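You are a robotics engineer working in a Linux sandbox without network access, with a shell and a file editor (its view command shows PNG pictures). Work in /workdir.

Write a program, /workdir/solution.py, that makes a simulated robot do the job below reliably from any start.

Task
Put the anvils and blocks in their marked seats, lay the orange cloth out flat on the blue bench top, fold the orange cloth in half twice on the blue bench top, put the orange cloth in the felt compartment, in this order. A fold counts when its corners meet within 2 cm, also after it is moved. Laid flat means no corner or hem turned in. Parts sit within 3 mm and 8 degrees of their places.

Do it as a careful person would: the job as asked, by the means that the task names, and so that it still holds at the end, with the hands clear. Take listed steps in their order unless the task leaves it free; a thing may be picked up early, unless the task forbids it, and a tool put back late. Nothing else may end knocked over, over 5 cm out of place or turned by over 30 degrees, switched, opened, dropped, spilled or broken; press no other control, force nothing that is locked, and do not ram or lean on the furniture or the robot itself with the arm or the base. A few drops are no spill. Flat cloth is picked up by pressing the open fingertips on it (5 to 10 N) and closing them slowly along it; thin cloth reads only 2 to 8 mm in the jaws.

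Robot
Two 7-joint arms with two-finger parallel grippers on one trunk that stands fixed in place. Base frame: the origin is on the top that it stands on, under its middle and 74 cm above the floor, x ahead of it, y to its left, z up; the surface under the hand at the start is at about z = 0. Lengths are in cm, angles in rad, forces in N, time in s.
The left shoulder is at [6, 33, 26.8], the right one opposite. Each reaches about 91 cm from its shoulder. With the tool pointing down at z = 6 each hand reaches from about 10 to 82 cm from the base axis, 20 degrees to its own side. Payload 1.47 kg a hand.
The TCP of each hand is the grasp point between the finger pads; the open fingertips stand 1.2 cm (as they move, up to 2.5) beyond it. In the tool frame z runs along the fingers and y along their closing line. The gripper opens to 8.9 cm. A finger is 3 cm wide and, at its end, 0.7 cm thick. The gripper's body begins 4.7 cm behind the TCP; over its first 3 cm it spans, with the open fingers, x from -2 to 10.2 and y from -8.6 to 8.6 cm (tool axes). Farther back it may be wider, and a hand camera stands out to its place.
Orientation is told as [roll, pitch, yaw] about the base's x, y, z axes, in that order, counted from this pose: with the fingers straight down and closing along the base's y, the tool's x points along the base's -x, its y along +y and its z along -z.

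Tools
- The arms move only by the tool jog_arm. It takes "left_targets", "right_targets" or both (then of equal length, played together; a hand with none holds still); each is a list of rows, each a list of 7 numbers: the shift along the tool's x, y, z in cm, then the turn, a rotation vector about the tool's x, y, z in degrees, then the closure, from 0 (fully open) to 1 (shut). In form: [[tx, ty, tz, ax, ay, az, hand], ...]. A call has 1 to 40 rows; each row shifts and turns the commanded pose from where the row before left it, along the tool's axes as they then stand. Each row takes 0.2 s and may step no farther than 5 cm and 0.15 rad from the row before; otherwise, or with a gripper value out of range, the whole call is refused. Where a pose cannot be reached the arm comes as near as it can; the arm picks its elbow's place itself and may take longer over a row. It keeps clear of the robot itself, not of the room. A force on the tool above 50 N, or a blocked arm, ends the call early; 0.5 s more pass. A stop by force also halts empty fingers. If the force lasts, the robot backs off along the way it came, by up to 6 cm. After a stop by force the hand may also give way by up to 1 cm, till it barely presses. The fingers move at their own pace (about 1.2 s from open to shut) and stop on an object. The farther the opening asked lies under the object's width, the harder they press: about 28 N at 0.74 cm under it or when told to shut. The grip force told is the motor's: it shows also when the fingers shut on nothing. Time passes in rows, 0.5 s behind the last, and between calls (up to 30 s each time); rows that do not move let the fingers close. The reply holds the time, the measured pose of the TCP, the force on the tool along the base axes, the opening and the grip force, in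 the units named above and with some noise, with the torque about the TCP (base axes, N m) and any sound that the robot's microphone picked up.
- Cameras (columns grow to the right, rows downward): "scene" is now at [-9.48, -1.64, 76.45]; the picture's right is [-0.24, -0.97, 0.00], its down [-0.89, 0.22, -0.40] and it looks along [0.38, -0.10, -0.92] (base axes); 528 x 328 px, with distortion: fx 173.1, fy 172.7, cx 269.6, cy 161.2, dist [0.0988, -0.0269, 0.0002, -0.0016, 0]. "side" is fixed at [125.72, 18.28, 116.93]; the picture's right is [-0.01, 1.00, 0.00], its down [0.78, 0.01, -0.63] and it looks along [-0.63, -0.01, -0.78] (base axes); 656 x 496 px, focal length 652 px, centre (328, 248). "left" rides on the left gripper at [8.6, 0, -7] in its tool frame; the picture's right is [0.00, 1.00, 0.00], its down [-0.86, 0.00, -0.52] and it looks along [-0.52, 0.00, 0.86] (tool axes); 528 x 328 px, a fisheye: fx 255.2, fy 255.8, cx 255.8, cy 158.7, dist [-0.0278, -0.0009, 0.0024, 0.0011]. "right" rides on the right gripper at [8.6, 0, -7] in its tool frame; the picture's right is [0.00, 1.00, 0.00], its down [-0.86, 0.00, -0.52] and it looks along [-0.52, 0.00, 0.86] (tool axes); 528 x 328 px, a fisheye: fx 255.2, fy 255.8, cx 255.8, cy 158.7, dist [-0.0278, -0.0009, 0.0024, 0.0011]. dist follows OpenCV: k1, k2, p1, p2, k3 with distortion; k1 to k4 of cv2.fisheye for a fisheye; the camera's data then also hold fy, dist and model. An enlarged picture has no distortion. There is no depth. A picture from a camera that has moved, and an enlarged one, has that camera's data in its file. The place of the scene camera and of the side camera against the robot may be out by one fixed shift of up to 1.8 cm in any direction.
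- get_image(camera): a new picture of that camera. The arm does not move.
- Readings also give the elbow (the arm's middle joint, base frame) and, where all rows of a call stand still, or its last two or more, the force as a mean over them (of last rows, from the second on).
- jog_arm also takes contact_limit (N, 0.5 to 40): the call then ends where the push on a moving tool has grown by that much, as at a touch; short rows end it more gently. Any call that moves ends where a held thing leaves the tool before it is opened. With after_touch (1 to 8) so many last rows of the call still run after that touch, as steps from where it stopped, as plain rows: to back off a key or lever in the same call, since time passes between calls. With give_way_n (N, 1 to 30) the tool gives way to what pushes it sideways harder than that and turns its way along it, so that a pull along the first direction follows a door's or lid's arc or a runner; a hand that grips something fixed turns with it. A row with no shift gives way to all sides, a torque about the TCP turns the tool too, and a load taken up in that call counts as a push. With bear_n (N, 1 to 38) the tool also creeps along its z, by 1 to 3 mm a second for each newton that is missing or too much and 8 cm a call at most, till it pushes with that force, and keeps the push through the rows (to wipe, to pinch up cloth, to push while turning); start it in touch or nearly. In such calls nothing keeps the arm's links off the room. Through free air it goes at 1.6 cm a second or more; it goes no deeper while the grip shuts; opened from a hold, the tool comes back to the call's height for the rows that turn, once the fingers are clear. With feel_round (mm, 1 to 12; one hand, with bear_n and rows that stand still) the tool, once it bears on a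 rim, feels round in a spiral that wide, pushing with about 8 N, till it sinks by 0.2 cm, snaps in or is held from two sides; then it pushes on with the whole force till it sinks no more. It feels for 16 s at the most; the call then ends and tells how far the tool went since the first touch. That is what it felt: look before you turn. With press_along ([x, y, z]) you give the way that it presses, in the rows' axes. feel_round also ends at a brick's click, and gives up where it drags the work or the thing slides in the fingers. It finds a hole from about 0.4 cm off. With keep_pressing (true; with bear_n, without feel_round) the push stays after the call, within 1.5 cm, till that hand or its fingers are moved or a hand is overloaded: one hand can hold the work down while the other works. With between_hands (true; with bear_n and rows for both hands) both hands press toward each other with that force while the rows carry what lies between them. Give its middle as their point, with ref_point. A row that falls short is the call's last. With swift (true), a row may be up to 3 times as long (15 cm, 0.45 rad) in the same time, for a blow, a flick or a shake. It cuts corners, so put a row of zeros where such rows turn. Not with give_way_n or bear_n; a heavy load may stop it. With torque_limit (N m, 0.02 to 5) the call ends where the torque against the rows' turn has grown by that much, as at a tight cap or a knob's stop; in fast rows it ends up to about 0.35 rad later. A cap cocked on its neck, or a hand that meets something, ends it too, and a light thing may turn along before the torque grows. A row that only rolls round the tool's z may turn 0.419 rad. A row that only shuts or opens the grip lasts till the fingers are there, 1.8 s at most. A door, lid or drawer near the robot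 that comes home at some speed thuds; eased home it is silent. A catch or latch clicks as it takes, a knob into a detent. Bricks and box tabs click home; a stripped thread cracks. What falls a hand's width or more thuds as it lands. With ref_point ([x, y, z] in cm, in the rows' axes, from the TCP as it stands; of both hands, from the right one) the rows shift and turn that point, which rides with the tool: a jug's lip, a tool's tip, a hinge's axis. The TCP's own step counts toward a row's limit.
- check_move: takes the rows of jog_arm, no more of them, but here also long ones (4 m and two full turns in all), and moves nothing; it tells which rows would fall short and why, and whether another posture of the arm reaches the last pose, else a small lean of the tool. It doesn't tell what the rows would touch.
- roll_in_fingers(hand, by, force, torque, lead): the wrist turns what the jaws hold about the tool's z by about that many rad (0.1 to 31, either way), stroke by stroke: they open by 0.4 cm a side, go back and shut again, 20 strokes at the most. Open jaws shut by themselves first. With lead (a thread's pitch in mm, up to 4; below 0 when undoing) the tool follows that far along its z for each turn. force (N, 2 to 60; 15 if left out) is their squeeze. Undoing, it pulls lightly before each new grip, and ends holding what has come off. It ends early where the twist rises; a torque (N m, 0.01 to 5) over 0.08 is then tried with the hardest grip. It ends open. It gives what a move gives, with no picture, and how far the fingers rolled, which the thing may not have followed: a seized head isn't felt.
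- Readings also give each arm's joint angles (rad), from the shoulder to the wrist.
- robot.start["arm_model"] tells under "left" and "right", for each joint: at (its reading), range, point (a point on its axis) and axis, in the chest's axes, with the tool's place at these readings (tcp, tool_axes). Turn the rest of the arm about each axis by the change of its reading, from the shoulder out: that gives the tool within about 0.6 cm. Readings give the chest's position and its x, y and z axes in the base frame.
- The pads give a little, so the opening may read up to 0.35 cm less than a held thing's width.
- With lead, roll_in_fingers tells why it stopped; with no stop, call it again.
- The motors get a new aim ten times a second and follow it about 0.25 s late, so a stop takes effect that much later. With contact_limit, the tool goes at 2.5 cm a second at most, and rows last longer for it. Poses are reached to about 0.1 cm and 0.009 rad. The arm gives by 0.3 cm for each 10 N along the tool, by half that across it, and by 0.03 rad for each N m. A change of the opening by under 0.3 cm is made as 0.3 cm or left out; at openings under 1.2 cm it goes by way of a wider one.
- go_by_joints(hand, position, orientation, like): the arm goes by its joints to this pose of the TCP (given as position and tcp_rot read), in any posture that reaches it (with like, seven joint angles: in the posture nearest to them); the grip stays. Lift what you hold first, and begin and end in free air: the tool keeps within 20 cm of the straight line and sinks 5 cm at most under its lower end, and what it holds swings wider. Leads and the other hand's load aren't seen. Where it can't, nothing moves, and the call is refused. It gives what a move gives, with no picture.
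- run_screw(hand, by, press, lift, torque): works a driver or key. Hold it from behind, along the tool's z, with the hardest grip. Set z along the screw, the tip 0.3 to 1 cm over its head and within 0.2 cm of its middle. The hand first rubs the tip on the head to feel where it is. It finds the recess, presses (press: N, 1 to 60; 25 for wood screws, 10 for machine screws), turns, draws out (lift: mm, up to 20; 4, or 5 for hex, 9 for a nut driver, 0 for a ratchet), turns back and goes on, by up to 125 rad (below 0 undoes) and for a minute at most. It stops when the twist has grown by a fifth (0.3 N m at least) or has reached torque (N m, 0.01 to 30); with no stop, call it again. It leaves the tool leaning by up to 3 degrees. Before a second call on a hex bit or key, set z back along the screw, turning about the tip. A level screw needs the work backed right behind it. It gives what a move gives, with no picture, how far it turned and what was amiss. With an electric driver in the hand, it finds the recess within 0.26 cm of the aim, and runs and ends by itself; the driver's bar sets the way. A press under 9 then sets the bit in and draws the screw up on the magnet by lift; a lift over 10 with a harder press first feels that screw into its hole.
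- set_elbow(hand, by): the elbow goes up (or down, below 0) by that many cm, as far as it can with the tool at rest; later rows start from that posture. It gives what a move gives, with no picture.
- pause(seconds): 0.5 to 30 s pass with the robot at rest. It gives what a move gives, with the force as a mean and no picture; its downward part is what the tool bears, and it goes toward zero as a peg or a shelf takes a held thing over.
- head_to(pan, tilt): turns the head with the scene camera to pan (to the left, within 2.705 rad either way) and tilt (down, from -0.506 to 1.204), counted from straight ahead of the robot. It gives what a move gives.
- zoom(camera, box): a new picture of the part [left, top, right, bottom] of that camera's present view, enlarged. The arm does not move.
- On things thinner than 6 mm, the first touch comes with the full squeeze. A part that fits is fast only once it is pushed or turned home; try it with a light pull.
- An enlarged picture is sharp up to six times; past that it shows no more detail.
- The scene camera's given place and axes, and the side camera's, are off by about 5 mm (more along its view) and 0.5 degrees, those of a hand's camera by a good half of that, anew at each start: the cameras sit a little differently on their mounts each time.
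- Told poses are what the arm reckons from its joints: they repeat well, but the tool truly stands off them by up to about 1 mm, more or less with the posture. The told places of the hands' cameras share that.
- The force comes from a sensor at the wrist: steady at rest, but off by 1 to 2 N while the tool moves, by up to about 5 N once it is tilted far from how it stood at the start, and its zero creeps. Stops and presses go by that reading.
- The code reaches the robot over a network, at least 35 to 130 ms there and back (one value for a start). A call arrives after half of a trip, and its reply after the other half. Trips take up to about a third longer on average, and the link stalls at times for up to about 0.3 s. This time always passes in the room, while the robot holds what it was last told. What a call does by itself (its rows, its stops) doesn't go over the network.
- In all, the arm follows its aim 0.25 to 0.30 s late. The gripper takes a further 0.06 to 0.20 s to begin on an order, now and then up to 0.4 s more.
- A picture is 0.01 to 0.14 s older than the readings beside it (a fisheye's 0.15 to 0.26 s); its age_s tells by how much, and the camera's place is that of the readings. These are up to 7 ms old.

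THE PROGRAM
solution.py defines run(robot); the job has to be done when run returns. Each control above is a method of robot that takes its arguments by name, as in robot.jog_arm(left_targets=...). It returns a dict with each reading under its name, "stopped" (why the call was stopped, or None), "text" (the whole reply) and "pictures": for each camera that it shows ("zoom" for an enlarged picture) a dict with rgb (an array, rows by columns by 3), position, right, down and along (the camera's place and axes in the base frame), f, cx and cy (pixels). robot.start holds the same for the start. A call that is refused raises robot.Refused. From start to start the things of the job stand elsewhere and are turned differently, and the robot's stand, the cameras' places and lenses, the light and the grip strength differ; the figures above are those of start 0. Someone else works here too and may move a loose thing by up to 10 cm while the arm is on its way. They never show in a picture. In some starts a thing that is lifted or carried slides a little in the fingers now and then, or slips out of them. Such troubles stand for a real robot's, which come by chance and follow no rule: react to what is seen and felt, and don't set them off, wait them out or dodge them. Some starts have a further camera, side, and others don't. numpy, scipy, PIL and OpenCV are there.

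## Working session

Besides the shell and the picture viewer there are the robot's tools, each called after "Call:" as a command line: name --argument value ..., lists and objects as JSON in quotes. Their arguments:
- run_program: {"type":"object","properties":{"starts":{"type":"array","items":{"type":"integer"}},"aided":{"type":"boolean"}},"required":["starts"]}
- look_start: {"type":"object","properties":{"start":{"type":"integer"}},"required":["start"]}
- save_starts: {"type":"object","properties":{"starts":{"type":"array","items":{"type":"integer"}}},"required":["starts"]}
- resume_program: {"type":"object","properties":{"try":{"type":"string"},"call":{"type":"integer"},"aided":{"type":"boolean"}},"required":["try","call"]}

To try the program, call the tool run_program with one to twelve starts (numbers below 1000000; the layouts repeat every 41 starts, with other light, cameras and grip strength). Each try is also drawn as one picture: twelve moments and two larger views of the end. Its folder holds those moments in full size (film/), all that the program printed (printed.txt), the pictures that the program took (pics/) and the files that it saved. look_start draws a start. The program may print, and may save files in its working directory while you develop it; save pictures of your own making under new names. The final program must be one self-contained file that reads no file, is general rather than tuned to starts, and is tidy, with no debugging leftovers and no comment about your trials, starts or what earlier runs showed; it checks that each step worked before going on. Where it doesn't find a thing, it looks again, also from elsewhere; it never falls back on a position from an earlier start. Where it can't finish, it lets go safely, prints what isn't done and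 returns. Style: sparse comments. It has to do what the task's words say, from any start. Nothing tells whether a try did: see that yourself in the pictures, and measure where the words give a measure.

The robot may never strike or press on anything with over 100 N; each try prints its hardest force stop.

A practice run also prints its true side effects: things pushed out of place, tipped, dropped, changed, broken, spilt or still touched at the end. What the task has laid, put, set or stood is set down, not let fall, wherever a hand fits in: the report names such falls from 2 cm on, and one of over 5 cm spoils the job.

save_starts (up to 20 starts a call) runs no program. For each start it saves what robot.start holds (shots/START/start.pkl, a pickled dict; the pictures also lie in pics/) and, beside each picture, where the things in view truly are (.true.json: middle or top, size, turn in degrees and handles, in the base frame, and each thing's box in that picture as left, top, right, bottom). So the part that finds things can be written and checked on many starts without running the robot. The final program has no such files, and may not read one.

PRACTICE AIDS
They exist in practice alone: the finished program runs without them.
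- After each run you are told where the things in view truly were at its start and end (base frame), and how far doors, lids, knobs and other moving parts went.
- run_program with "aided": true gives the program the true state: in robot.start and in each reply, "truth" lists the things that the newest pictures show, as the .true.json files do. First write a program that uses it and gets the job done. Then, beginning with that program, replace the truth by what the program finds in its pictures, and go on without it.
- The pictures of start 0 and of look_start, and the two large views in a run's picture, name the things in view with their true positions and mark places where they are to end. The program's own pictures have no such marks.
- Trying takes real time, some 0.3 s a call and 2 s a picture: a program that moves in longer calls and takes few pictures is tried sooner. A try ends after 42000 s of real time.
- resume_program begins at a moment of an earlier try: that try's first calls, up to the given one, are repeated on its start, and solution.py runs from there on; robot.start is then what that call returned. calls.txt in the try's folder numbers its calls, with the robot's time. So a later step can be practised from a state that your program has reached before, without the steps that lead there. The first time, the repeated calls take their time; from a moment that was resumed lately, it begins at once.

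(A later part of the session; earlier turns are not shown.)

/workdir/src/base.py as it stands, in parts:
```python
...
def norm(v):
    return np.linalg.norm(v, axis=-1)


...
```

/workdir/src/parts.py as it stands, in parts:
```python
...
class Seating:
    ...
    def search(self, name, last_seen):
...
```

```bash
cd /workdir; cat > t57.py <<'E'
import sys,glob,re,ast
import numpy as np
np.set_printoptions(precision=2,suppress=True,linewidth=200)
for run in sys.argv[1].split(','):
  for f in sorted(glob.glob(f'runs/{int(run):03d}_start*/log.txt')):
    L=[l.split('] ',1)[1].strip() for l in open(f) if '] ' in l]
    s=re.search(r'start(\d+)',f)[1]; out=[]
    for i,l in enumerate(L):
        if l=='ACT: f1':
            j=next((k for k in range(i+1,len(L)) if L[k].startswith(('front','TROUBLE','CRASH'))),None)
            if j is None or not L[j].startswith('front'): continue
            seg=L[i:j]
            downs=[re.findall(r"'(?:left|right)': \(\(\[([^\]]*)\]\), \(\[([^\]]*)\]",t) for t in seg if t.startswith('down')]
            D=np.array([[[float(x) for x in (a+','+b).split(',')] for a,b in d] for d in downs[-2:]])
            c=np.array(ast.literal_eval(re.search(r'\((\[\[[^(]*\]\]), ',L[j])[1]))
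            l_,r_=c[c[:,0]>32],c[c[:,0]<=32]
            e=[round(float(np.linalg.norm(q[0]-q[1])),1) if len(q)==2 else -1 for q in (l_,r_)]
            print(run,s,e,'dTx',D[0,:,3]-D[1,:,3],'F',D[0,:,2], 'land Fxy',D[1,:,:2].ravel())
E
python t57.py 61; grep -E "look:|FOLDED|TROUBLE" runs/061_start83[347]/log.txt | grep -B2 "evenly" | cut -c1-330
```

```text
61 821 [0.3, 0.6] dTx [ 0.1  -0.01] F [3.  2.1] land Fxy [ 0.4  0.1  1.2 -0.9]
61 828 [0.4, 2.7] dTx [ 0.17 -0.03] F [3.1 3.5] land Fxy [ 0.4 -0.6  1.1 -0.6]
61 828 [0.3, 2.0] dTx [ 0.03 -0.02] F [4.8 2.4] land Fxy [ 1.1 -1.3  0.3 -1.8]
61 830 [1.3, 0.7] dTx [0.03 0.03] F [2.2 4.2] land Fxy [ 0.7  0.8 -0.2 -0.4]
61 833 [2.6, 0.9] dTx [-0.01  0.08] F [2.6 4.3] land Fxy [-0.4 -1.4 -0.6 -1. ]
61 833 [0.3, 0.8] dTx [0.03 0.  ] F [2.3 3.2] land Fxy [-0.6 -1.4 -0.3 -0.4]
61 833 [0.8, 0.6] dTx [0.08 0.01] F [2.1 4.4] land Fxy [-0.8 -0.9 -0.5 -0.5]
61 833 [0.5, 0.6] dTx [0.02 0.  ] F [2.  3.5] land Fxy [-2.2 -1.2 -0.6 -0.8]
61 834 [3.1, 0.6] dTx [ 0.01 -0.02] F [4.6 4.8] land Fxy [-0.1 -0.6  0.2 -0.7]
61 834 [1.3, 0.2] dTx [-0.01  0.01] F [3.2 4.8] land Fxy [-0.1 -0.8  0.3 -0.4]
61 834 [0.6, 2.7] dTx [ 0.05 -0.02] F [3.3 4.1] land Fxy [-0.8 -0.3  0.9 -0.3]
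61 834 [0.2, 0.6] dTx [-0.01 -0.05] F [3.9 3.5] land Fxy [-0.7 -0.3  1.  -0.6]
61 837 [1.6, 1.3] dTx [-0.01 -0.03] F [5.2 3.3] land Fxy [-1.2 -0.2  0.5 -0.6]
61 837 [0.9, 0.1] dTx [-0.01  0.04] F [2.3 3.6] land Fxy [ 0.1  0.   0.5 -0.6]
61 837 [0.7, 0.9] dTx [0.03 0.03] F [2.8 3.8] land Fxy [-1.9 -1.1  1.5  0.8]
61 837 [2.7, 1.3] dTx [0.07 0.11] F [2.4 3.6] land Fxy [0.6 1.  0.7 0.1]
61 837 [2.7, 1.3] dTx [0.08 0.05] F [3.4 4.1] land Fxy [-0.6  1.2  1.   0. ]
61 837 [0.5, 1.0] dTx [ 0.03 -0.03] F [2.3 2.6] land Fxy [ 0.8  0.2  0.8 -0.4]
61 838 [1.3, 0.2] dTx [ 0.07 -0.01] F [2.5 3.5] land Fxy [-0.1 -1.3  0.3 -0.7]
61 839 [0.4, 0.8] dTx [ 0.06 -0.08] F [0.7 3.5] land Fxy [-1.4 -0.5  0.4 -0.9]
61 844 [0.6, 0.3] dTx [ 0.06 -0.03] F [3.7 2.8] land Fxy [ 0.1 -0.7 -0.4 -0.5]
61 845 [0.6, 0.5] dTx [0.14 0.01] F [3.6 3.1] land Fxy [ 0.4  0.   1.5 -0.9]
61 847 [0.3, 0.5] dTx [0.02 0.03] F [3.1 3.3] land Fxy [ 0.3 -0.5  1.1 -0.7]
runs/061_start833/log.txt:[1818 6330] look: #99 229.65 [[12.7, 12.7, 14.8, 15.7], [1.4, 1.2, 0.5, 1.5], [2.3, 2.3, 2.0, 1.7]] ([[6.3, -4.3, 2.0], [6.3, -4.0, 1.9], [6.1, -4.1, 2.0], [5.8, -4.0, 2.0]], 4.3, 0.23)
runs/061_start833/log.txt:[1818 6330] FOLDED: ('ERR', 0.63)
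runs/061_start833/log.txt:[1818 6330] TROUBLE: the cloth's layers do not lie evenly
--
runs/061_start834/log.txt:[397 1340] look: #34 460.32 [[14.8, 31.2, 13.1, 32.2], [0.4, 0.9, 0.3, 0.3], [1.6, 1.8, 1.9, 1.6]] ([[17.1, -6.2, 0.1], [17.4, -5.7, 0.1], [48.7, -5.0, 0.1], [45.7, -4.4, 0.2]], 2.3, 0.47)
runs/061_start834/log.txt:[397 1340] FOLDED: ('ERR', 3.11)
runs/061_start834/log.txt:[397 1340] TROUBLE: the cloth's layers do not lie evenly
--
runs/061_start834/log.txt:[732 2969] look: #54 241.90 [[15.9, 16.4, 11.9, 15.9], [0.5, 1.3, 0.1, 0.4], [1.7, 1.6, 2.0, 1.8]] ([[29.4, 7.7, 0.2], [29.6, 7.2, 0.2], [30.0, 6.9, 0.1], [30.0, 7.1, 0.1]], 4.2, 0.25)
runs/061_start834/log.txt:[732 2969] FOLDED: ('ERR', 1.01)
runs/061_start834/log.txt:[732 2969] TROUBLE: the cloth's layers do not lie evenly
--
runs/061_start837/log.txt:[897 3240] look: #65 235.65 [[10.9, 16.4, 15.8, 16.0], [1.5, 0.8, 0.3, 1.7], [2.3, 1.9, 1.7, 1.7]] ([[6.0, -3.4, 2.3], [7.3, -4.3, 2.0], [6.3, -4.5, 2.1], [6.3, -3.9, 2.5]], 6.2, 0.24)
runs/061_start837/log.txt:[897 3240] FOLDED: ('ERR', 1.66)
runs/061_start837/log.txt:[897 3240] TROUBLE: the cloth's layers do not lie evenly
```

```bash
cd /workdir; cat > t58.py <<'E'
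import sys,glob,re,ast
import numpy as np
np.set_printoptions(precision=1,suppress=True,linewidth=200)
for run in sys.argv[1].split(','):
  for f in sorted(glob.glob(f'runs/{int(run):03d}_start*/log.txt')):
    L=[l.split('] ',1)[1].strip() for l in open(f) if '] ' in l]
    s=re.search(r'start(\d+)',f)[1]
    for i,l in enumerate(L):
        if l=='ACT: f1':
            t=[t for t in L[:i] if t.startswith('look')][-1]
            c,top,op=ast.literal_eval(t[t.rindex('(['):]); c=np.array(c)
            print(s,t.split()[1],t.split()[2],np.linalg.norm(c-np.roll(c,1,0),axis=1),np.linalg.norm(c[:2]-c[2:],axis=1),c[:,2],top,op)
E
python t58.py 61
```

```text
821 #29 971.44 [30.8 30.6 30.5 31.5] [43.3 43.9] [0.4 0.2 0.1 0.1] 0.8 0.99
828 #27 966.94 [30.8 31.3 31.  30.7] [44.1 43.5] [0.2 0.1 0.1 0.1] 1.1 0.99
828 #53 966.48 [30.7 31.2 31.  31.2] [44.1 43.7] [0.3 0.2 0.4 0.1] 0.9 0.96
830 #33 988.23 [31.4 30.4 31.1 30.5] [43.9 43.3] [0.1 1.9 1.3 0.1] 1.9 1.0
833 #30 965.74 [30.5 30.5 30.5 31.3] [42.9 44. ] [1.3 0.1 0.4 0.2] 1.3 0.97
833 #52 959.71 [31.3 30.6 30.1 31.1] [44. 43.] [0.1 0.3 0.1 0.1] 1.1 0.97
833 #83 962.08 [30.5 30.8 30.6 31.2] [44.2 42.9] [0.1 0.5 0.1 0.1] 0.9 0.97
833 #110 942.31 [30.  30.6 30.7 30.7] [43.5 42.8] [0.1 0.2 0.9 0.1] 1.1 0.94
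834 #29 969.42 [31.4 30.6 31.1 30.7] [44.2 43.3] [0.1 0.3 0.1 0.1] 0.7 0.98
834 #42 938.48 [30.5 30.4 30.8 30.1] [43.5 42.7] [0.1 0.9 0.1 0.1] 1.0 0.94
834 #69 959.41 [30.2 30.4 30.4 30.9] [43.8 42.4] [0.1 1.2 0.1 0.1] 1.3 0.97
834 #93 953.32 [31.1 30.  30.7 30.3] [43.9 42.5] [0.1 0.4 0.1 0.1] 1.1 0.97
837 #27 974.81 [30.8 31.  31.2 31. ] [44.1 43.6] [0.1 0.1 0.1 0.6] 1.0 0.99
837 #36 969.06 [31.  30.2 31.1 30.6] [43.6 43.3] [0.2 0.1 0.1 0.8] 1.1 1.0
837 #49 971.43 [31.3 31.1 30.8 30.8] [44.1 43.6] [0.1 0.1 0.1 0.1] 1.1 0.98
837 #78 964.58 [30.6 29.5 30.  31.2] [43.6 42.1] [0.5 1.7 0.1 1. ] 1.7 0.97
837 #87 934.99 [29.3 30.2 30.1 30.7] [42.5 42.6] [1.8 1.  0.1 1.3] 1.8 0.94
837 #102 974.81 [30.8 30.7 30.9 31.1] [43.8 43.5] [0.4 0.1 0.1 0.1] 0.8 0.99
838 #29 968.68 [31.1 30.9 30.9 30.8] [44.3 43.2] [0.4 0.2 0.1 1.5] 1.5 0.97
839 #30 960.46 [31.3 30.4 29.1 30.5] [43.2 42.4] [0.1 2.  1.  0.2] 2.0 0.97
844 #25 937.80 [30.1 30.6 30.9 30.8] [43.4 43.3] [0.1 0.7 0.1 0.1] 1.3 0.95
845 #37 962.32 [30.4 30.7 30.1 30.5] [44.8 41.2] [0.1 1.2 0.1 1.8] 1.8 0.97
845 #53 970.89 [31.  30.7 31.5 31. ] [44.1 43.8] [0.2 0.1 0.1 0.1] 0.9 0.98
847 #30 932.78 [30.9 29.3 30.7 31. ] [43.1 43.1] [0.8 0.8 0.1 0.1] 1.6 0.96
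```

```bash
cd /workdir; wc -l src/*.py; cat src/fold.py
```

```text
    43 src/_x.py
   316 src/base.py
   410 src/cloth.py
   102 src/devhooks.py
    44 src/exp1.py
    26 src/exp10.py
    30 src/exp11.py
   137 src/exp12.py
    21 src/exp2.py
    17 src/exp3.py
   132 src/exp4.py
    59 src/exp5.py
    50 src/exp6.py
    23 src/exp7.py
    49 src/exp8.py
    15 src/exp9.py
   373 src/fold.py
    13 src/known.py
    33 src/main.py
   346 src/parts.py
    26 src/run_all.py
    34 src/run_cloth.py
    11 src/run_lite.py
    10 src/run_parts.py
    46 src/run_res.py
   168 src/shapes.py
   171 src/spread.py
   272 src/survey.py
   189 src/vision.py
  3166 total


OVERHANG, BITE, CARRY_PITCH = 2.6, 2.0, 0.65
TRAIN = 24.1
# The lower pad lifts a drooping hem along its arc, or it would fold it under: way outward, height and opening.
SCOOP = [(0.5, -2.2, 4.6), (1.0, -1.6, 4.0), (1.25, -0.9, 3.4), (1.35, -0.3, 2.8), (1.35, 0.1, 2.4),
         *[(1.35, 0.2, width) for width in (2.4, 1.6, 0.8, 0, 0, 0)]]


def layer_corners(view, corner, inward, screens):
    """Where corners of cloth show in a view from in front, the clearest first: two sharp edges run inward round a bright wedge."""
    grid, angles = pixel_grid([220, 220]), np.radians(np.arange(-30, 31, 7.5))
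    places = corner + 0.3 * UP + (grid * 0.04 - 3.2) @ [level(heading(inward) + s * np.pi / 4) for s in (-1, 1)]
    red, _, blue = np.moveaxis(sample(blur(view.rgb, 0.9), view.project(places)), -1, 0)
    tone = np.log(red + 40) - 0.3 * np.log(blue + 40)
    slope, legs = np.dstack([cv2.Scharr(tone, -1, *d) / 32 for d in ((1, 0), (0, 1))]), {}
    for order, angle in product((1, -1), angles):
        along, across = level(angle)[:2][::order], level(angle + np.pi / 2)[:2][::order]
        rise = np.float32(slope @ across)
        edge = rise - 1.5 * np.abs(slope @ along) - np.max([sample(rise, grid + across * s) for s in (-2.5, 2.5)], 0).clip(0)
        edge = cv2.dilate(np.float32(np.clip(edge / 0.025, 0, 1)), np.ones((2, 2)))
        ahead, behind = (np.mean([sample(edge, grid + along * s) for s in steps], 0) for steps in (range(2, 9), range(-9, -3)))
        legs[order, angle] = ahead - 0.3 * behind
    score = blur(np.max([np.minimum(legs[1, a], legs[-1, b]) for a, b in product(angles, repeat=2) if -0.7 < a + b < 0.45], 0), 1)
    on_cloth = np.roll(red - blue, (-4, -4), (0, 1)) > 0.3 * np.percentile(red - blue, 90)
    peaks = (score == ndimage.maximum_filter(score, 13)) & (score > 0.55) & on_cloth
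    found = places[peaks][np.argsort(-score[peaks])]
    return found[in_sight(view, found, 12) & ~hidden(screens, view.pose.p, found, 0) & ((found - corner) @ inward > -3)]


def corner_spread(views, place, count, inward, screens):
    """How far apart stacked corners lie. Their heights are unknown, so only what shows across a line of sight is counted."""
    spreads = []
    for view in views:
        seen = unit(layer_corners(view, place, inward, screens)[:count] - view.pose.p) * norm(place - view.pose.p)
        if len(seen):
            spreads.append(norm(seen[:, None] - seen).max())
    debug("spreads", np.array(spreads))
    return max(spreads, default=np.inf)


def clasp_pose(tips, outward, pitch, width=0.0):
    """The right hand pitched over to take a hem between its jaws; tips is the end of the lower pad."""
    axes = tool_axes(heading(outward) - np.pi / 2, -outward * pitch)
    return tips_at(tips + axes[:, 1] * np.sign(axes[2, 1]) * width / 2, axes, width)


class Flip(Hold):
    """The end of the once folded cloth: the left hand pinches it beside the spine, the right clasps its open corner.

    The last entry of a station tells how far that end is turned over.
    """

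    TURNED = 9.4

    def __init__(self, rig, corner, inset, gape, dip):
        super().__init__(rig, {"left": (corner([inset, BITE, 0]), corner.R[:, 0])}, [1], gape)
        self.hands, self.inset, self.dip, self.station[4] = list(HANDS), inset, dip, 0

    def widen(self, by):
        super().widen(by)
        self.inset -= by

    def tools(self, station):
        tips, along, roll = station[:3], level(station[3]), np.pi * station[4] / self.TURNED
        lean = lean_to_reach(self.rig.shoulder["left"], tips) - along * 0.45 * np.sin(roll)
        apart, slant = self.inset - BITE - 0.3 - 0.6 * np.sin(roll), np.pi / 4 - roll / 2
        return {"left": tips_at(tips, tool_axes(station[3] - np.pi / 2 - roll, lean)),
                "right": tips_at(tips - along * apart, tool_axes(station[3] + np.pi - slant, level(station[3] + slant) * CARRY_PITCH))}

    def over(self, far, way):
        """Stations by how far the fingers are short of the far corner's hem, their height and the share of the turn."""
        return [np.array([*far([self.inset - 0.6, -short, z]), heading(far.R[:, 0]), self.TURNED * share]) for short, z, share in way]


class Folding(Spreading):
    """Folds the spread cloth twice and lays it on the felt; if a fold does not hold, it spreads the cloth anew."""

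    def side_pinch(self, outline, side, offset):
        """A pinch across one side of the outline, offset along it from its middle."""
        outward, middle = outline.facing(*side), outline.at(side).mean(0)
        axes = np.array([np.cross(UP, outward), outward])
        hem = np.polyfit(*axes @ (outline.stretch(*side)[10:-10] - middle).T, 1)
        return middle + [offset, np.polyval(hem, offset) - GAPE - ON_HEM] @ axes, outward

    def turning_point(self, hold, hem, outward):
        return hold.at(hem - outward * (TRAIN - hold.depth), 12, outward)

    def first_holds(self, outline):
        outward, hem = -self.across, self.place(-1, -5)
        side = max(outline.sides, key=lambda side: outline.facing(*side) @ self.way(-80))
        half = min(outline.length(*side) + 0.4, CLOTH_SIDE) / 2 - FINGER_IN
        hold = Hold(self.rig, {h: self.side_pinch(outline, side, SIDE[h] * half) for h in HANDS}, (1, 1), GAPE)
        hold.neat, drop, turning_point = True, CLOTH_SIDE - hold.depth, self.turning_point(hold, hem, outward)
        yield self.over_brink(hold, outward, drop, [turning_point])
        hold.descent = [hold.at(hem - outward * 9, 12, outward), turning_point]
        yield hold.hang(hold.at(hem + outward * 9, drop + 3.2, outward))

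    def free_corner(self, hand, guess, outward, sideways, bluntest):
        """Where a corner of the cloth's free end lies, or None if it is cut off or its layers have come apart."""
        view, axes = self.rig.close_up(hand, guess, 7), np.array([outward, sideways])
        points = view.on_level(np.argwhere(cloth_mask(view, self.site))[::3, ::-1], 0.2)
        points = points[~hidden(self.obstacles + view.fingers, view.pose.p, points, 0.3)] - guess
        points = points[(np.abs(points) < 6).all(1)] @ axes.T
        if len(points) < 200:
            return None
        a, b = points.T
        aside = np.percentile(b[a > np.percentile(a, 99.9) - 3.5], 99.8)
        corner = np.array([np.percentile(a[b > aside - 3.5], 99.8), aside])
        cut = corner.sum() - np.percentile(a + b, 99.98)
        split = norm(points[(a + 0.4 * b).argmax()] - points[(0.4 * a + b).argmax()])
        debug("corner", dict(keep=1, view=view, case=self.site.case), hand, self.site.case.inv()(guess + corner @ axes), *corner, cut, split, cloth_truth(self))
        return guess + corner @ axes if cut < bluntest and split < 2.0 and norm(corner) < 4 else None

    def free_end(self, hold, bluntest):
        """The left and the right corner that lie before the hands, or None if they are not lying straight."""
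        outward, corners = level(hold.station[3]), []
        for h in HANDS:
            sideways = np.cross(UP, outward) * hold.side * SIDE[h]
            guess = at_height(hold.mouth(h, hold.station), 0) + outward * (TRAIN - hold.depth) + sideways * FINGER_IN
            corners.append(self.free_corner(h if h in hold.pinching else "left", guess, outward, sideways, bluntest))
            if corners[-1] is None:
                return None
        hem, axis = corners[0] - corners[1], unit(at_height(np.mean(corners, 0) - hold.station[:3], 0))
        debug("square", norm(hem) - hold.span - 2 * FINGER_IN, hem @ axis)
        return corners if abs(norm(hem) - hold.span - 2 * FINGER_IN) < 2 and abs(hem @ axis) < 1.7 else None

    def lay_back(self, hold, bluntest):
        """Hang the cloth up and lay its free half down; gives that half's corners."""
        self.trail, self.held = None, []
        for way_up in (hold.rise, hold.rise[-2:], hold.rise[-2:]):
            self.carry(hold, way_up)
            self.tighten(hold)
            self.carry(hold, hold.descent, 3, rest=3)
            corners = self.free_end(hold, bluntest)
            if corners:
                return corners
            debug("ACT", "re")
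        self.follow(hold, glide([hold.station, hold.at(hold.station[:3] - 6 * level(hold.station[3]), 1.5)]))
        raise Trouble("the cloth's free end would not lie straight")

    def bring_over(self, hold, hem, outward, ground):
        """Carry the held end forward until it is at hem, and pin it there."""
        short = hold.depth - 1.3
        self.carry(hold, [hold.at(hem - outward * (short + by), z, outward) for by, z in ((6.5, 10.5), (1.5, 4.5), (0, 2.1))], 2.2)
        self.trail, self.last_seen, hold.ground = outward, hem - outward * CLOTH_SIDE / 4, ground
        self.land(hold)

    def corners_apart(self, stacks):
        """The hands that see corners which do not meet; a stack is its place, its number of corners, its diagonal and the views' headings."""
        rig, apart, views = self.rig, [], {h: [] for h in stacks}
        for sights in zip(*(stack[3] for stack in stacks.values())):
            goals = {h: camera_pose(stacks[h][0], 18, heading(self.way(sight)), slant) for h, (sight, slant) in zip(stacks, sights)}
            rig.move({h: rig.route(h, goal, 8) for h, goal in goals.items()}, FULL_OPEN, step=4.8, swing=0.14, rest=2)
            for h, (place, _, diagonal, _) in stacks.items():
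                views[h].append(rig.close_up(h, place + self.way(diagonal), 4.5))
        for h, (place, count, diagonal, _) in stacks.items():
            spread = corner_spread(views[h], place, count, self.way(diagonal), self.obstacles)
            debug("front", dict(keep=1, view=views[h][0], views=views[h], case=self.site.case, corner=place, inward=self.way(diagonal)), h, "SPREAD", float(spread), fold_error(15 if max(s[1] for s in stacks.values()) > 2 else 31), cloth_truth(self))
            if spread > 1.87:
                apart.append(h)
        return apart

    def inspect(self, stacks):
        """Make sure that the corners meet, if need be after pressing them flat."""
        apart = self.corners_apart(stacks)
        if len(stacks) == 2 and apart:
            self.look_from_above(self.last_seen, 20)
        for hand in apart:
            place, count, diagonal, _ = stacks[hand]
            self.pat(hand, place + self.way(diagonal) + UP * count * LAYER, -self.way(diagonal), 2.5)
            if len(apart) == 2:
                self.look_from_above(self.last_seen, 20)
        if apart and self.corners_apart(stacks):
            raise Trouble("the cloth's corners do not meet")

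    def checked(self, outline, length, least=0.935):
        debug("FOLDED", fold_error(length))
        if not (outline.is_rectangle(length, CLOTH_SIDE / 2, 2.2) and least < outline.share * 2 * CLOTH_SIDE / length < 1.11):
            raise Trouble("the cloth's layers do not lie evenly")
        return outline

    def first_fold(self, hold):
        """Hang the cloth up by one hem, lay its free half down backward and bring the hem forward onto it."""
        debug("ACT", "f1")
        self.pinch(hold, 0.8)
        left, right = self.lay_back(hold, 1.4)
        line, hem = unit(left - right), (left + right) / 2
        self.bring_over(hold, hem + line * (0.05 + 0.4 * (hold.station[:3] - hem) @ line), np.cross(line, UP), 0)
        self.unpinch(hold, hold.gape + 0.2)
        self.inspect({"left": (left, 2, 135, [(135, 0.75), (105, 0.75)]), "right": (right, 2, 45, [(45, 0.75), (75, 0.75)])})
        return self.checked(self.look(20, 0.3), CLOTH_SIDE)

    def slide(self, spot, layers, facing, shift, spin=0.0, lift=True):
        """Press the open fingertips on the folded cloth and move it over the bench as one piece."""
        rig = self.rig
        self.press_on(Hold(rig, {"left": (at_height(spot, (layers + 1) * LAYER / 2), facing)}, [-1], 7.0, sweep=0), 7.0)
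        start, shares = rig.pose("left"), np.linspace(0, 1, int(max(norm(shift) / 1.5, abs(spin) / 0.13)) + 5)
        rig.move({"left": [Pose(start.p + at_height(shift * s, -0.15), turn(UP * spin * s) @ start.R) for s in shares]}, swing=0.149, rest=1)
        debug("slid", rig.force("left"))
        if lift:
            rig.stroke({"left": np.outer([0.5, 1.5, 4], UP)}, [7.0] * 3)

    def corner_of(self, outline, way):
        """The corner from which one side runs about along way and the other to the left of that, and the first side's length."""
        end, edge = (max(outline.sides, key=lambda side: outline.facing(*side) @ -w) for w in (way, np.cross(UP, way)))
        way = -unit(np.cross(outline.facing(*edge), UP) * outline.length(*edge) + outline.facing(*end) * outline.length(*end))
        corner = Pose(outline.at(end[1]), turn(UP * heading(way)))
        points = corner.inv()(outline.points)
        least = points[norm(points) < 3.5].min(0)
        return Pose(corner(least), corner.R), points[points[:, 1] < 5, 0].max() - least[0]

    def line_up(self, outline, layers, way, press):
        """Slide the folded cloth until its open corner lies at the bench's edge; gives that corner and the cloth's width."""
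        length, spot, facing = 2 * CLOTH_SIDE / layers, -9, self.way(8)
        for _ in range(4):
            corner, width = self.corner_of(outline, way)
            goal = Pose(self.place(spot, self.brink + 1.2), turn(UP * heading(facing)))
            spin = wrap(heading(facing) - heading(corner.R[:, 0]))
            if abs(spin) < 0.09 and norm(goal.p - corner.p) < 2.2:
                return corner, width
            self.slide(corner(press), layers, self.way(175 - np.degrees(max(spin, 0))), goal(press) - corner(press), spin)
            self.last_seen, way = (goal @ corner.inv())(outline.middle), level(heading(facing) - 0.3 * spin)
            outline = self.checked(self.look(8 + 0.4 * length), length)
            self.brink = self.find_brink(outline.view, spot)
        raise Trouble("the cloth would not slide to the bench's edge")

    def clasp(self, outline, layers, way, press):
        """Slide the open corner off the bench's edge into the right hand's waiting jaws, which take it along its diagonal."""
        rig, length = self.rig, 2 * CLOTH_SIDE / layers
        for thinnest in (layers / 2 + 0.4, 1.4, 1.4):
            corner, width = self.line_up(outline, layers, way, press)
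            inward, back, tips = corner.R[:, 1], -corner.R @ level(np.pi / 4), corner([OVERHANG, OVERHANG, 0])
            shift = inward * ((self.place(0, self.brink - 0.7) - tips - 1.55 * np.cross(back, UP)) @ self.across) / (inward @ self.across)
            debug("edge", self.brink, self.site.case.inv()(corner.p), np.degrees(heading(corner.R[:, 0]) - heading(self.along)), width, norm(shift))
            waiting = clasp_pose(tips + shift - 2.5 * UP, back, 1.3, 4.6)
            beside = waiting.shifted(-2.5 * self.across)
            if not (rig.move({"right": rig.route("right", beside.shifted(9 * UP), 14) + [beside.shifted(4.5 * UP)]}, 4.6, rest=1)
                    and rig.move({"right": [beside, waiting]}, step=0.5, contact_limit=12, rest=2)):
                raise Trouble("the right hand did not get to the bench's edge")
            debug("waiting", rig.force("right"), rig.state["right_joint angles"], rig.pose("right").p - waiting.p)
            fingers = inward if layers == 2 else self.way(170)
            self.slide(corner(press), layers, fingers, shift, lift=False)
            debug("hand", dict(keep=1, view=rig.close_up("right", tips + shift, 5), case=self.site.case), cloth_truth(self))
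            scoop = [clasp_pose(tips + shift + back * by + UP * z, back, 1.3, w).p - waiting.p for by, z, w in SCOOP]
            rig.stroke({"right": scoop}, [w for *_, w in SCOOP])
            debug("clasped", rig.width("right"), rig.force("right"))
            debug("hand", dict(keep=1, view=rig.close_up("right", tips + shift, 4), case=self.site.case), cloth_truth(self))
            if thinnest < rig.width("right") / LAYER < 2.3 * layers:
                return corner.shifted(shift), width
            rig.move({"right": waiting}, 4.6, rest=4)
            rig.stroke({"left": [*np.linspace(0, -shift, 7), *(np.outer([0.5, 1.5, 4], UP) - shift)]}, [7.0] * 10)
            outline, way = self.checked(self.look(8 + 0.4 * length), length), corner.R[:, 0]
        raise Trouble("the right hand did not catch the cloth's corner")

    def unclasp(self, outward):
        way = (0, 0.3), (0, 0.6), (0, 0.7), (0.5, 0.7), (1.5, 0.8), (2.5, 1.1), (3.3, 1.8), (3.8, 3), (3.9, 6)
        self.rig.stroke({"right": [outward * by + UP * z for by, z in way]}, [2.0] * len(way))

    def take_end(self, outline):
        """Turn the strip to lie across the bench and take hold of its end; gives the hold and the far open corner."""
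        rig = self.rig
        corner, width = self.clasp(outline, 2, self.across, [8.5, 14.5, 0])
        inward = corner.R @ level(np.pi / 4)
        rig.move({"right": clasp_pose(corner([BITE + 0.45, BITE + 0.45, 1.4]), -inward, CARRY_PITCH)})
        rig.stroke(dict.fromkeys(HANDS, np.outer(np.linspace(0, 10.5, 12), inward)), dict(left=[7.0] * 12, right=[0] * 12))
        rig.stroke({"left": np.outer([0.5, 1.5, 4], UP)}, [7.0] * 3)
        corner, along, forward = corner.shifted(10.5 * inward), corner.R[:, 0], corner.R[:, 1]
        debug("peek", self, corner([8, 15, 0]), self.site.case.inv()(corner.p))
        self.last_seen = corner([8, 15, 0])
        for inset, gape, dip in ((2.9, 3.3, 0.2), (3.2, 3.6, 0.25), (2.8, 3.1, 0.12), (4.4, 3.8, 0), (5.0, 4.1, 0)):
            above = Flip(rig, corner, width - inset, gape, dip).jaws("left", 7).shifted(9 * UP)
            rig.move({"left": rig.route("left", above, 9)}, 7, step=4.8, swing=0.14, rest=3)
            spine = self.free_corner("left", corner([width, 0, 0]), -forward, along, 2.2)
            corner = corner if spine is None else Pose(spine - width * along, corner.R)
            hold = Flip(rig, corner, width - inset, gape, dip)
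            try:
                self.pinch(hold, 0.9)
                debug("hand", dict(keep=1, view=rig.close_up("left", hold.station[:3], 5)))
                return hold, corner.shifted(CLOTH_SIDE * forward)
            except Trouble as trouble:
                print(trouble)
                debug("hand", dict(keep=1, view=rig.close_up("left", hold.station[:3], 5)))
        raise Trouble("the left hand did not catch the first fold")

    def stroke_out(self, hold):
        """While the right hand pins the turned end, the left lets go and strokes it flat toward the spine."""
        rig, along = self.rig, level(hold.station[3])
        tool, mouth = rig.pose("left"), at_height(hold.station[:3], 0)
        way = [(0, 1.0, 0), (0, 0.8, 1.2), (-0.2, 0.8, 2.2), (-0.4, 0.8, 3), (-0.5, 0.6, 3), (-0.5, 0.4, 3), (-0.5, 0.2, 3),
               *[(by, 0.2, 3) for by in (-0.5, *np.linspace(-0.5, 2.6, 8), 2.6)]]
        left = [tips_at(mouth + along * (by + w / 2) + UP * z, tool_axes(tool_yaw(tool.R)), w).p - tool.p for by, z, w in way]
        rig.stroke(dict(left=left, right=np.outer(np.minimum(np.arange(len(way)) / 5, 1), -0.88 * UP)),
                   dict(left=[w for *_, w in way], right=[0] * len(way)))

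    def second_fold(self, outline):
        """Turn one end over onto the other like a page, aiming anew at the far corner on the way."""
        debug("ACT", "f2")
        rig, (hold, far) = self.rig, self.take_end(outline)
        along, forward = far.R[:, 0], far.R[:, 1]
        for hand, way in (("left", [(29, 2.5, 0.06), (26.4, 6.5, 0.25), (21.2, 12, 0.4), (16, 13.5, 0.5)]),
                          ("right", [(10.5, 11, 0.66), (6.8, 8, 0.8)]), ("right", [(3.6, 5, 0.92)])):
            self.carry(hold, hold.over(far, way), 1.5, rest=2)
            seen = self.free_corner(hand, far([2 * (hand == "left"), 0, 0]), forward, -along, 2.2)
            far = far if seen is None else Pose(seen, far.R)
        self.carry(hold, hold.over(far, [(1.5, 3.4, 1), (1.15, 1.4, 1)]), 1.5, rest=2)
        debug("hand", dict(keep=1, view=rig.close_up("left", hold.station[:3], 7)))
        self.stroke_out(hold)
        debug("peek", self, far([8, -8, 0]), rig.force("left"), rig.force("right"))
        rig.stroke({"right": [0.3 * UP, 0.65 * UP]}, [0, 0])
        self.unclasp(unit(forward - along))
        debug("joints", rig.state["right_joint angles"], self.site.case.inv()(rig.state["right_elbow"]), rig.state["left_joint angles"])
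        rig.stroke({"left": np.outer([0.5, 2, 5], UP)}, [3] * 3)
        debug("peek", self, far([8, -8, 0]))
        self.last_seen = far([8, -8, 0])
        self.pat("right", far.p + self.way(-35) + 4 * LAYER * UP, -self.way(-35), 2.5)
        self.inspect({"right": (far.p, 4, -35, [(-15, 0.75), (-40, 0.95), (-65, 0.75), (-40, 0.4)])})
        return self.checked(self.look(14, 0.3), CLOTH_SIDE / 2)

    def dangles(self):
        """Whether a corner that the jaws have missed trails on the felt before the hanging packet."""
        spots = self.site.case(FELT + (pixel_grid([15, 15]) * 0.5 - [1, 4]) @ np.eye(2, 3))
        view = self.rig.close_up("left", self.site.case(FELT), 12)
        share = sample(np.float32(cloth_mask(view, self.site)), view.project(spots)).mean()
        debug("dangle", dict(keep=1, view=view, case=self.site.case), float(share), cloth_truth(self))
        return share > 0.06

    def stow(self, outline):
        """Take the packet by its four corners, so that they stay together, and lay it on the felt."""
        debug("ACT", "st")
        rig, felt, outward = self.rig, self.site.case(FELT), self.way(-45)
        frame, _ = self.clasp(outline, 4, -self.across, [7.9, 8.5, 0])
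        corner, back, drop = frame.p, -frame.R @ level(np.pi / 4), 18
        rig.stroke({"left": np.outer([0.5, 1.5, 4], UP)}, [7.0] * 3)
        rig.move({"left": rig.route("left", camera_pose(felt, 52, heading(self.way(205)), 0.85))})
        up = [clasp_pose(corner - back * by + UP * z, back, pitch) for by, z, pitch in ((5, 5, 1.0), (10, 14, 0.6))]
        up.append(clasp_pose(self.place(-9, -13) + UP * (drop + 9), self.way(255), 0.45))
        over = [clasp_pose(felt + outward * by + UP * (drop + z), outward, 0.45) for by, z in ((-4, 7), (-10, 4), (-10.5, 1.5))]
        down = [clasp_pose(felt + outward * by + UP * z, outward, pitch)
                for by, z, pitch in ((-6, drop - 1.6, 0.45), (2, 9, 0.5), (5.7, 4.6, 0.6), (7, 3, 0.6))]
        self.trail, missed = None, False
        for way, step, rest in ((up, 2.5, 0), (over, 2, 3), (down, 1.5, 1)):
            arrived = rig.move({"right": way}, step=step, rest=rest)
            self.last_seen = rig.pose("right").p
            debug("peek", self, rig.pose("right").p, rig.width("right"), rig.force("right"))
            if not (arrived and self.holds("right")):
                if self.holds("right") and self.last_seen[2] > 9:
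                    rig.move({"right": rig.route("right", clasp_pose(self.place(-8, -5) + 2 * UP, back, 0.45), self.last_seen[2])}, step=2.5)
                raise Trouble("the cloth did not get to the felt")
            missed |= way is over and self.dangles()
        way = *[(-0.8, 0.6)] * 4, (0.2, 0.6), (1.2, 0.8), (2.2, 1.4), (2.7, 2.6), (2.7, 4.6)
        rig.stroke({"right": [(outward * by + UP * z) * min(k + 1, 2) / 2 for k, (by, z) in enumerate(way)]}, [1] + [2] * 8)
        debug("peek", self, felt + 8 * outward)
        if missed:
            raise Trouble("one of the cloth's corners was not in the jaws")
        self.inspect({"right": (felt + 10.5 * outward, 4, 135, [(135, 0.75), (105, 0.65), (135, 0.35), (165, 0.7)])})
        self.last_seen = felt
        outline = self.checked(self.look(14, FELT[2] + 0.3), CLOTH_SIDE / 2, 0.9)
        debug("STOWED", np.abs(self.site.case.inv()(outline.points) - FELT).max(0), fold_error(15))
        if np.any(np.abs(self.site.case.inv()(outline.points) - FELT)[:, :2] > FELT_HALF + 0.3):
            raise Trouble("the cloth is not inside the felt compartment")

    def run(self):
        while True:
            self.steps_done = 0
            hold = self.spread(lambda outline: self.first_feasible(self.first_holds(outline)))
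            try:
                self.steps_done = 1
                packet = self.second_fold(self.first_fold(hold))
                self.steps_done = 2
                return self.stow(packet)
            except (Trouble, self.rig.robot.Refused) as trouble:
                self.recover(trouble)
```

```bash
cd /workdir; cat det.py; echo ------; cat t56.py; echo ------; cat t51.py; echo -----; cat mock.py | head -150
```

```text
P=dict(blur=0.9,scale=0.025,th=0.55,top=0.7,med=11,reach=10,behind=0.3,tblur=0)
def layer_corners(view, corner, inward, screens, count=4):
    """Where corners of cloth show in a view from in front, the clearest first: two sharp edges run inward round a bright wedge."""
    grid, angles = pixel_grid([220, 220]), np.radians(np.arange(-30, 31, 7.5))
    places = corner + 0.3 * UP + (grid * 0.04 - 3.2) @ [level(heading(inward) + s * np.pi / 4) for s in (-1, 1)]
    red, _, blue = np.moveaxis(sample(blur(view.rgb, P['blur']), view.project(places)), -1, 0)
    tone = np.log(red + 40) - 0.3 * np.log(blue + 40)
    slope, legs = np.dstack([cv2.Scharr(tone, -1, *d) / 32 for d in ((1, 0), (0, 1))]), {}
    def edge(along, across):
        rise = np.float32(slope @ across)
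        e = rise - 1.5 * np.abs(slope @ along) - np.max([sample(rise, grid + across * s) for s in (-2.5, 2.5)], 0).clip(0)
        return cv2.dilate(np.float32(np.clip(e / P['scale'], 0, 1)), np.ones((2, 2)))
    mean = lambda e, along, steps: np.mean([sample(e, grid + along * s) for s in steps], 0)
    for order, angle in product((1, -1), angles):
        along, across = level(angle)[:2][::order], level(angle + np.pi / 2)[:2][::order]
        e = edge(along, across)
        legs[order, angle] = mean(e, along, range(2, 9)) - P['behind'] * mean(e, along, range(-9, -3))
    score = blur(np.max([np.minimum(legs[1, a], legs[-1, b]) for a, b in product(angles, repeat=2) if -0.7 < a + b < 0.45], 0), 1)
    cloth = red - blue > 0.3 * np.percentile(red - blue, 90)
    peaks = (score == ndimage.maximum_filter(score, 13)) & (score > 0.3) & np.roll(cloth, (-4, -4), (0, 1))
    order = np.argsort(-score[peaks])
    found, strength = places[peaks][order], score[peaks][order]
    ok = in_sight(view, found, 12) & ~hidden(screens, view.pose.p, found, -0.15)
    lines = np.max([mean(edge(level(a - np.pi / 2)[:2], level(a)[:2]), level(a - np.pi / 2)[:2], range(-P['reach'], P['reach'] + 1, 2)) for a in np.radians(np.arange(-15, 106, 7.5))], 0)
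    return found[ok], strength[ok], places, lines * (in_sight(view, places.reshape(-1,3), 12).reshape(220,220)), cloth, tone
------
from dev import *
load_src(globals(),"base","shapes","vision")
R=pickle.load(open('det.pkl','rb'))
Q=dict(far=.08,extra=.3,l1=1.3,l4=1.87,rng=4.2,th=.5,few=1)
for a in sys.argv[1:]: k,v=a.split('='); Q[k]=eval(v)
G={}
for r in R:
    if len(r['T'])<2: continue
    n=2 if r['stage']=='f1' else 4
    C=r['found']; d=norm(r['corner']-r['eye']); see=lambda P:unit(P-r['eye'])*d
    if len(C): C=C[r['strength']>.55+Q['far']*(norm(see(C)-see(C[0]))-2).clip(0)][:n]
    r['e0']=r['e1']=np.nan
    if len(C):
        P0=r['places'][0,0]; B=np.array([r['places'][0,1]-P0,r['places'][1,0]-P0])
        inner=C[(C@r['inward']).argmax()]; q=B@(inner-P0)/.0016
        s=np.arange(0.6,Q['rng'],.04); pix=q+s[:,None]/.04*np.array([1,1])/2**.5
        L=sample(np.float32(r['lines']),pix[None])[0]*(pix.max(1)<208)
        S=see(C); r['e0']=r['e1']=norm(S[:,None]-S).max()
        if L.max()>Q['th'] and (len(C)<n or not Q['few']):
            S=see(np.vstack([C,inner+r['inward']*(s[L.argmax()]+Q['extra'])])); r['e1']=norm(S[:,None]-S).max()
    G.setdefault((r['run'],r['s'],r['n']),[]).append(r)
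for n,lim in ((2,Q['l1']),(4,Q['l4'])):
    rows=[]
    for key,g in G.items():
        if (g[0]['stage']=='f1')!=(n==2): continue
        T=g[0]['T']; rows.append((norm(T[:,None]-T).max(),np.nanmax([r['e0'] for r in g]+[-1]),np.nanmax([r['e1'] for r in g]+[-1]),len(g),*key))
    A=np.array(sorted(rows)); A[:,1:3][A[:,1:3]<0]=9
    for name,m in (('all',A[:,3]>0),('multi',A[:,3]>1)):
        good,bad=m&(A[:,0]<1.8),m&(A[:,0]>1.95)
        print(n,name,'good',good.sum(),'rejected',(A[good,1]>lim).sum(),(A[good,2]>lim).sum(),' bad',bad.sum(),'accepted',(A[bad,1]<=lim).sum(),(A[bad,2]<=lim).sum())
    np.set_printoptions(precision=2)
    print(A[(A[:,0]>1.8)&(A[:,2]<=lim)&((A[:,3]>1)|(n==2))])
    if n==4: print(A[(A[:,3]>1)&((A[:,2]!=A[:,1])|(A[:,2]>lim))])
------
import os; os.environ['OMP_NUM_THREADS']=os.environ['OPENBLAS_NUM_THREADS']='1'
from dev import *
load_src(globals(),"base","shapes","vision","survey","cloth",'spread','fold'); exec(DEVSRC)
cv2.setNumThreads(1)
last=[0]
def debug(*a): last[0]=a[1]
lo=int(sys.argv[1])
F=[o for o in pickle.load(open('fronts.pkl','rb')) if o['run']>=lo and (o['stage']=='f1' or o['run']>=60)]
def one(o):
    d=unplain(pickle.load(open(o['file'],'rb')))
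    T=o['T'][norm(o['T']-d['corner'])<10]
    t=time.time()
    e=corner_spread(d.get('views',[d['view']]),d['corner'],2 if o['stage']=='f1' else 4,d['inward'],CASE.placed(d['case']))
    return o['stage'],round(norm(T[:,None]-T).max(),2),round(e,2),o['run'],o['s'],o['n'],last[0].round(1),round(time.time()-t,1)
import time
from multiprocessing import Pool
with Pool(2) as p: R=p.map(one,F)
for r in sorted(R,key=lambda r:r[:2]):
    if r[0]!='f1' or r[1]>1.5 or r[2]>1.5: print(*r)
print(len(R))
-----
"""dry run of the cloth code: kinematics only, scripted outlines"""
import os,pickle,sys
os.makedirs('/tmp/mock',exist_ok=True); os.chdir('/tmp/mock')
exec(compile(open('/workdir/solution.py').read(),'/workdir/solution.py','exec'))
CASEP=Pose([27.635,-1.495,0],turn(UP*np.pi/4))
SCRIPT=[[(30,-8),(45,-6),(48,8),(34,8)],[(26,-8),(48,-4),(50,18),(27,21)],[(17,17),(33,-8),(50,16)],[(18,-13),(48,-13),(47,14),(44,16),(18,17.5)],[(18,-13),(47,-13),(49.2,-10.8),(49.2,18.2),(18,18.2)],[(16.8,-5.8),(47.5,-5.8),(47.5,9.5),(16.8,9.5)],[(18,-5),(33.6,-5),(33.6,10.6),(18,10.6)],[(-7.8,-5),(7.8,-5),(7.8,10.6),(-7.8,10.6)]]
class Mock:
    class Refused(Exception): pass
    def __init__(s):
        s.start=pickle.load(open('/workdir/shots/%s/start.pkl'%(sys.argv[1] if len(sys.argv)>1 else 0),'rb')); s.s=dict(s.start); s.stage=0; s.closed=False; s.r=Rig(s)
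    def jog_arm(s,left_targets=None,right_targets=None,**o):
        for h,rows in (('left',left_targets),('right',right_targets)):
            if rows is None: continue
            assert 1<=len(rows)<=40
            s.r.state=s.s; P=s.r.pose(h)
            for r in rows:
                assert norm(np.array(r[:3]))<=5 and norm(np.radians(r[3:6]))<=(.15 if norm(np.array(r[:5]))>1e-6 else .419) and 0<=r[6]<=1,r
                P=P@Pose(r[:3],turn(np.radians(r[3:6])))
                w=s.r.wrist_turn(h,P)
            s.s[h+'_position']=P.p.tolist(); s.s[h+'_tcp_rot']=Rotation.from_matrix(P.R@TOOL_DOWN).as_euler('xyz').tolist()
            s.s[h+'_width']=max([.2,.2,.2,.2,.2,.22,.42,.42][min(s.stage,7)],(1-r[6])*8.9); s.s[h+'_joint angles']=[0]*6+[w*SIDE[h]]
            s.low=min(getattr(s,'low',9),min((1-r[6])*8.9 for r in rows)); s.s[h+'_ft_force']=[0,0,max(0,(tip_reach(s.s[h+'_width'])-P.p[2]+.1)/.03)]
            n=len(rows)
        c=rows[-1][6]==1 if rows else left_targets[-1][6]==1
        if s.stage>8: raise OutOfTime()
        s.closed=c; s.s['time']+=n*.2+.7
        s.s.update(stopped=None,text=''); return dict(s.s)
    def check_move(s,**k): return dict(text='every row is in reach')
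    def get_image(s,camera):
        s.r.state=s.s; P=s.r.pose(camera); p=dict(s.start['pictures'][camera])
        R=P.R@np.array([[0,1,0],[-.856,0,-.517],[-.517,0,.856]]).T
        p.update(position=P(CAMERA_AT),right=R[:,0],down=R[:,1],along=R[:,2]); return dict(pictures={camera:p})
    def zoom(s,camera,box):
        p=s.get_image(camera)['pictures'][camera]; k=528/(box[2]-box[0])*.9
        p.update(model=None,f=p['f']*k,fy=p['f']*k,cx=(p['cx']-(box[0]+box[2])/2)*k+264,cy=(p['cy']-(box[1]+box[3])/2)*k+264,rgb=np.full((528,528,3),(90,120,170),np.uint8))
        q=View(p).project(CASEP([(u,v,.6+1.8*(s.stage>6)) for u,v in SCRIPT[min(s.stage,7)]]))
        cv2.fillPoly(p['rgb'],[np.clip(q,-5e3,5e3).astype(np.int32)],(220,130,30)); return dict(pictures=dict(zoom=p))
def fake_site(self,rig):
    self.rig=rig; self.case=CASEP; self.views=[]; b=self.bench=Bench.__new__(Bench); b.plan=Plan(CASEP.p,85,.5)
    q=CASEP.inv()(b.plan.points); b.map=clearance((abs(q[...,0]-15.1)<60)&(abs(q[...,1]-9.1)<35.5),.5)
Site.__init__=fake_site
Seating.__init__=lambda *a:None; Seating.run=lambda *a:None
Folding.free_corner=lambda s,h,g,*a:g
CNT=iter([0]*99)
layer_corners=lambda v,c,*a:np.array([c,c+next(CNT)])
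peek=lambda *a:None
Folding.find_brink=lambda *a:-26.8; Site.measure=lambda *a:None
_sl=Folding.slide
def sl(self,spot,layers,facing,shift,spin=0.0,lift=True):
    _sl(self,spot,layers,facing,shift,spin,lift); k=min(self.rig.robot.stage,7)
    P=CASEP([(u,v,0) for u,v in SCRIPT[k]]); P=(P-spot)@turn(UP*spin).T+spot+shift
    SCRIPT[k]=[tuple(p[:2]) for p in CASEP.inv()(P)]
Folding.slide=sl
_db=debug
def debug(tag,*a):
    _db(tag,*a); r=DEV['rig'] and DEV['rig'].robot
    if tag=='pinched' or tag=='clasped' and r.stage==6: r.stage+=1
    if tag=='ACT' and a[0]=='i': SCRIPT[4]=[(18,-13),(49.2,-13),(49.2,18.2),(18,18.2)]
    if tag=='ACT' and a[0]=='DONE': SCRIPT[7]=SCRIPT[7]
DEV['cycles']=1
run(Mock())
print(*[l[:900 if 'CRASH' in l else 150] for l in open('log.txt') if ' jog:' not in l and 'peek' not in l and 'ed: {' not in l and 'down:' not in l and ' no:' not in l and 'hand:' not in l and 'closed' not in l and 'slid' not in l][-int(os.environ.get('N',70)):],sep='')
```

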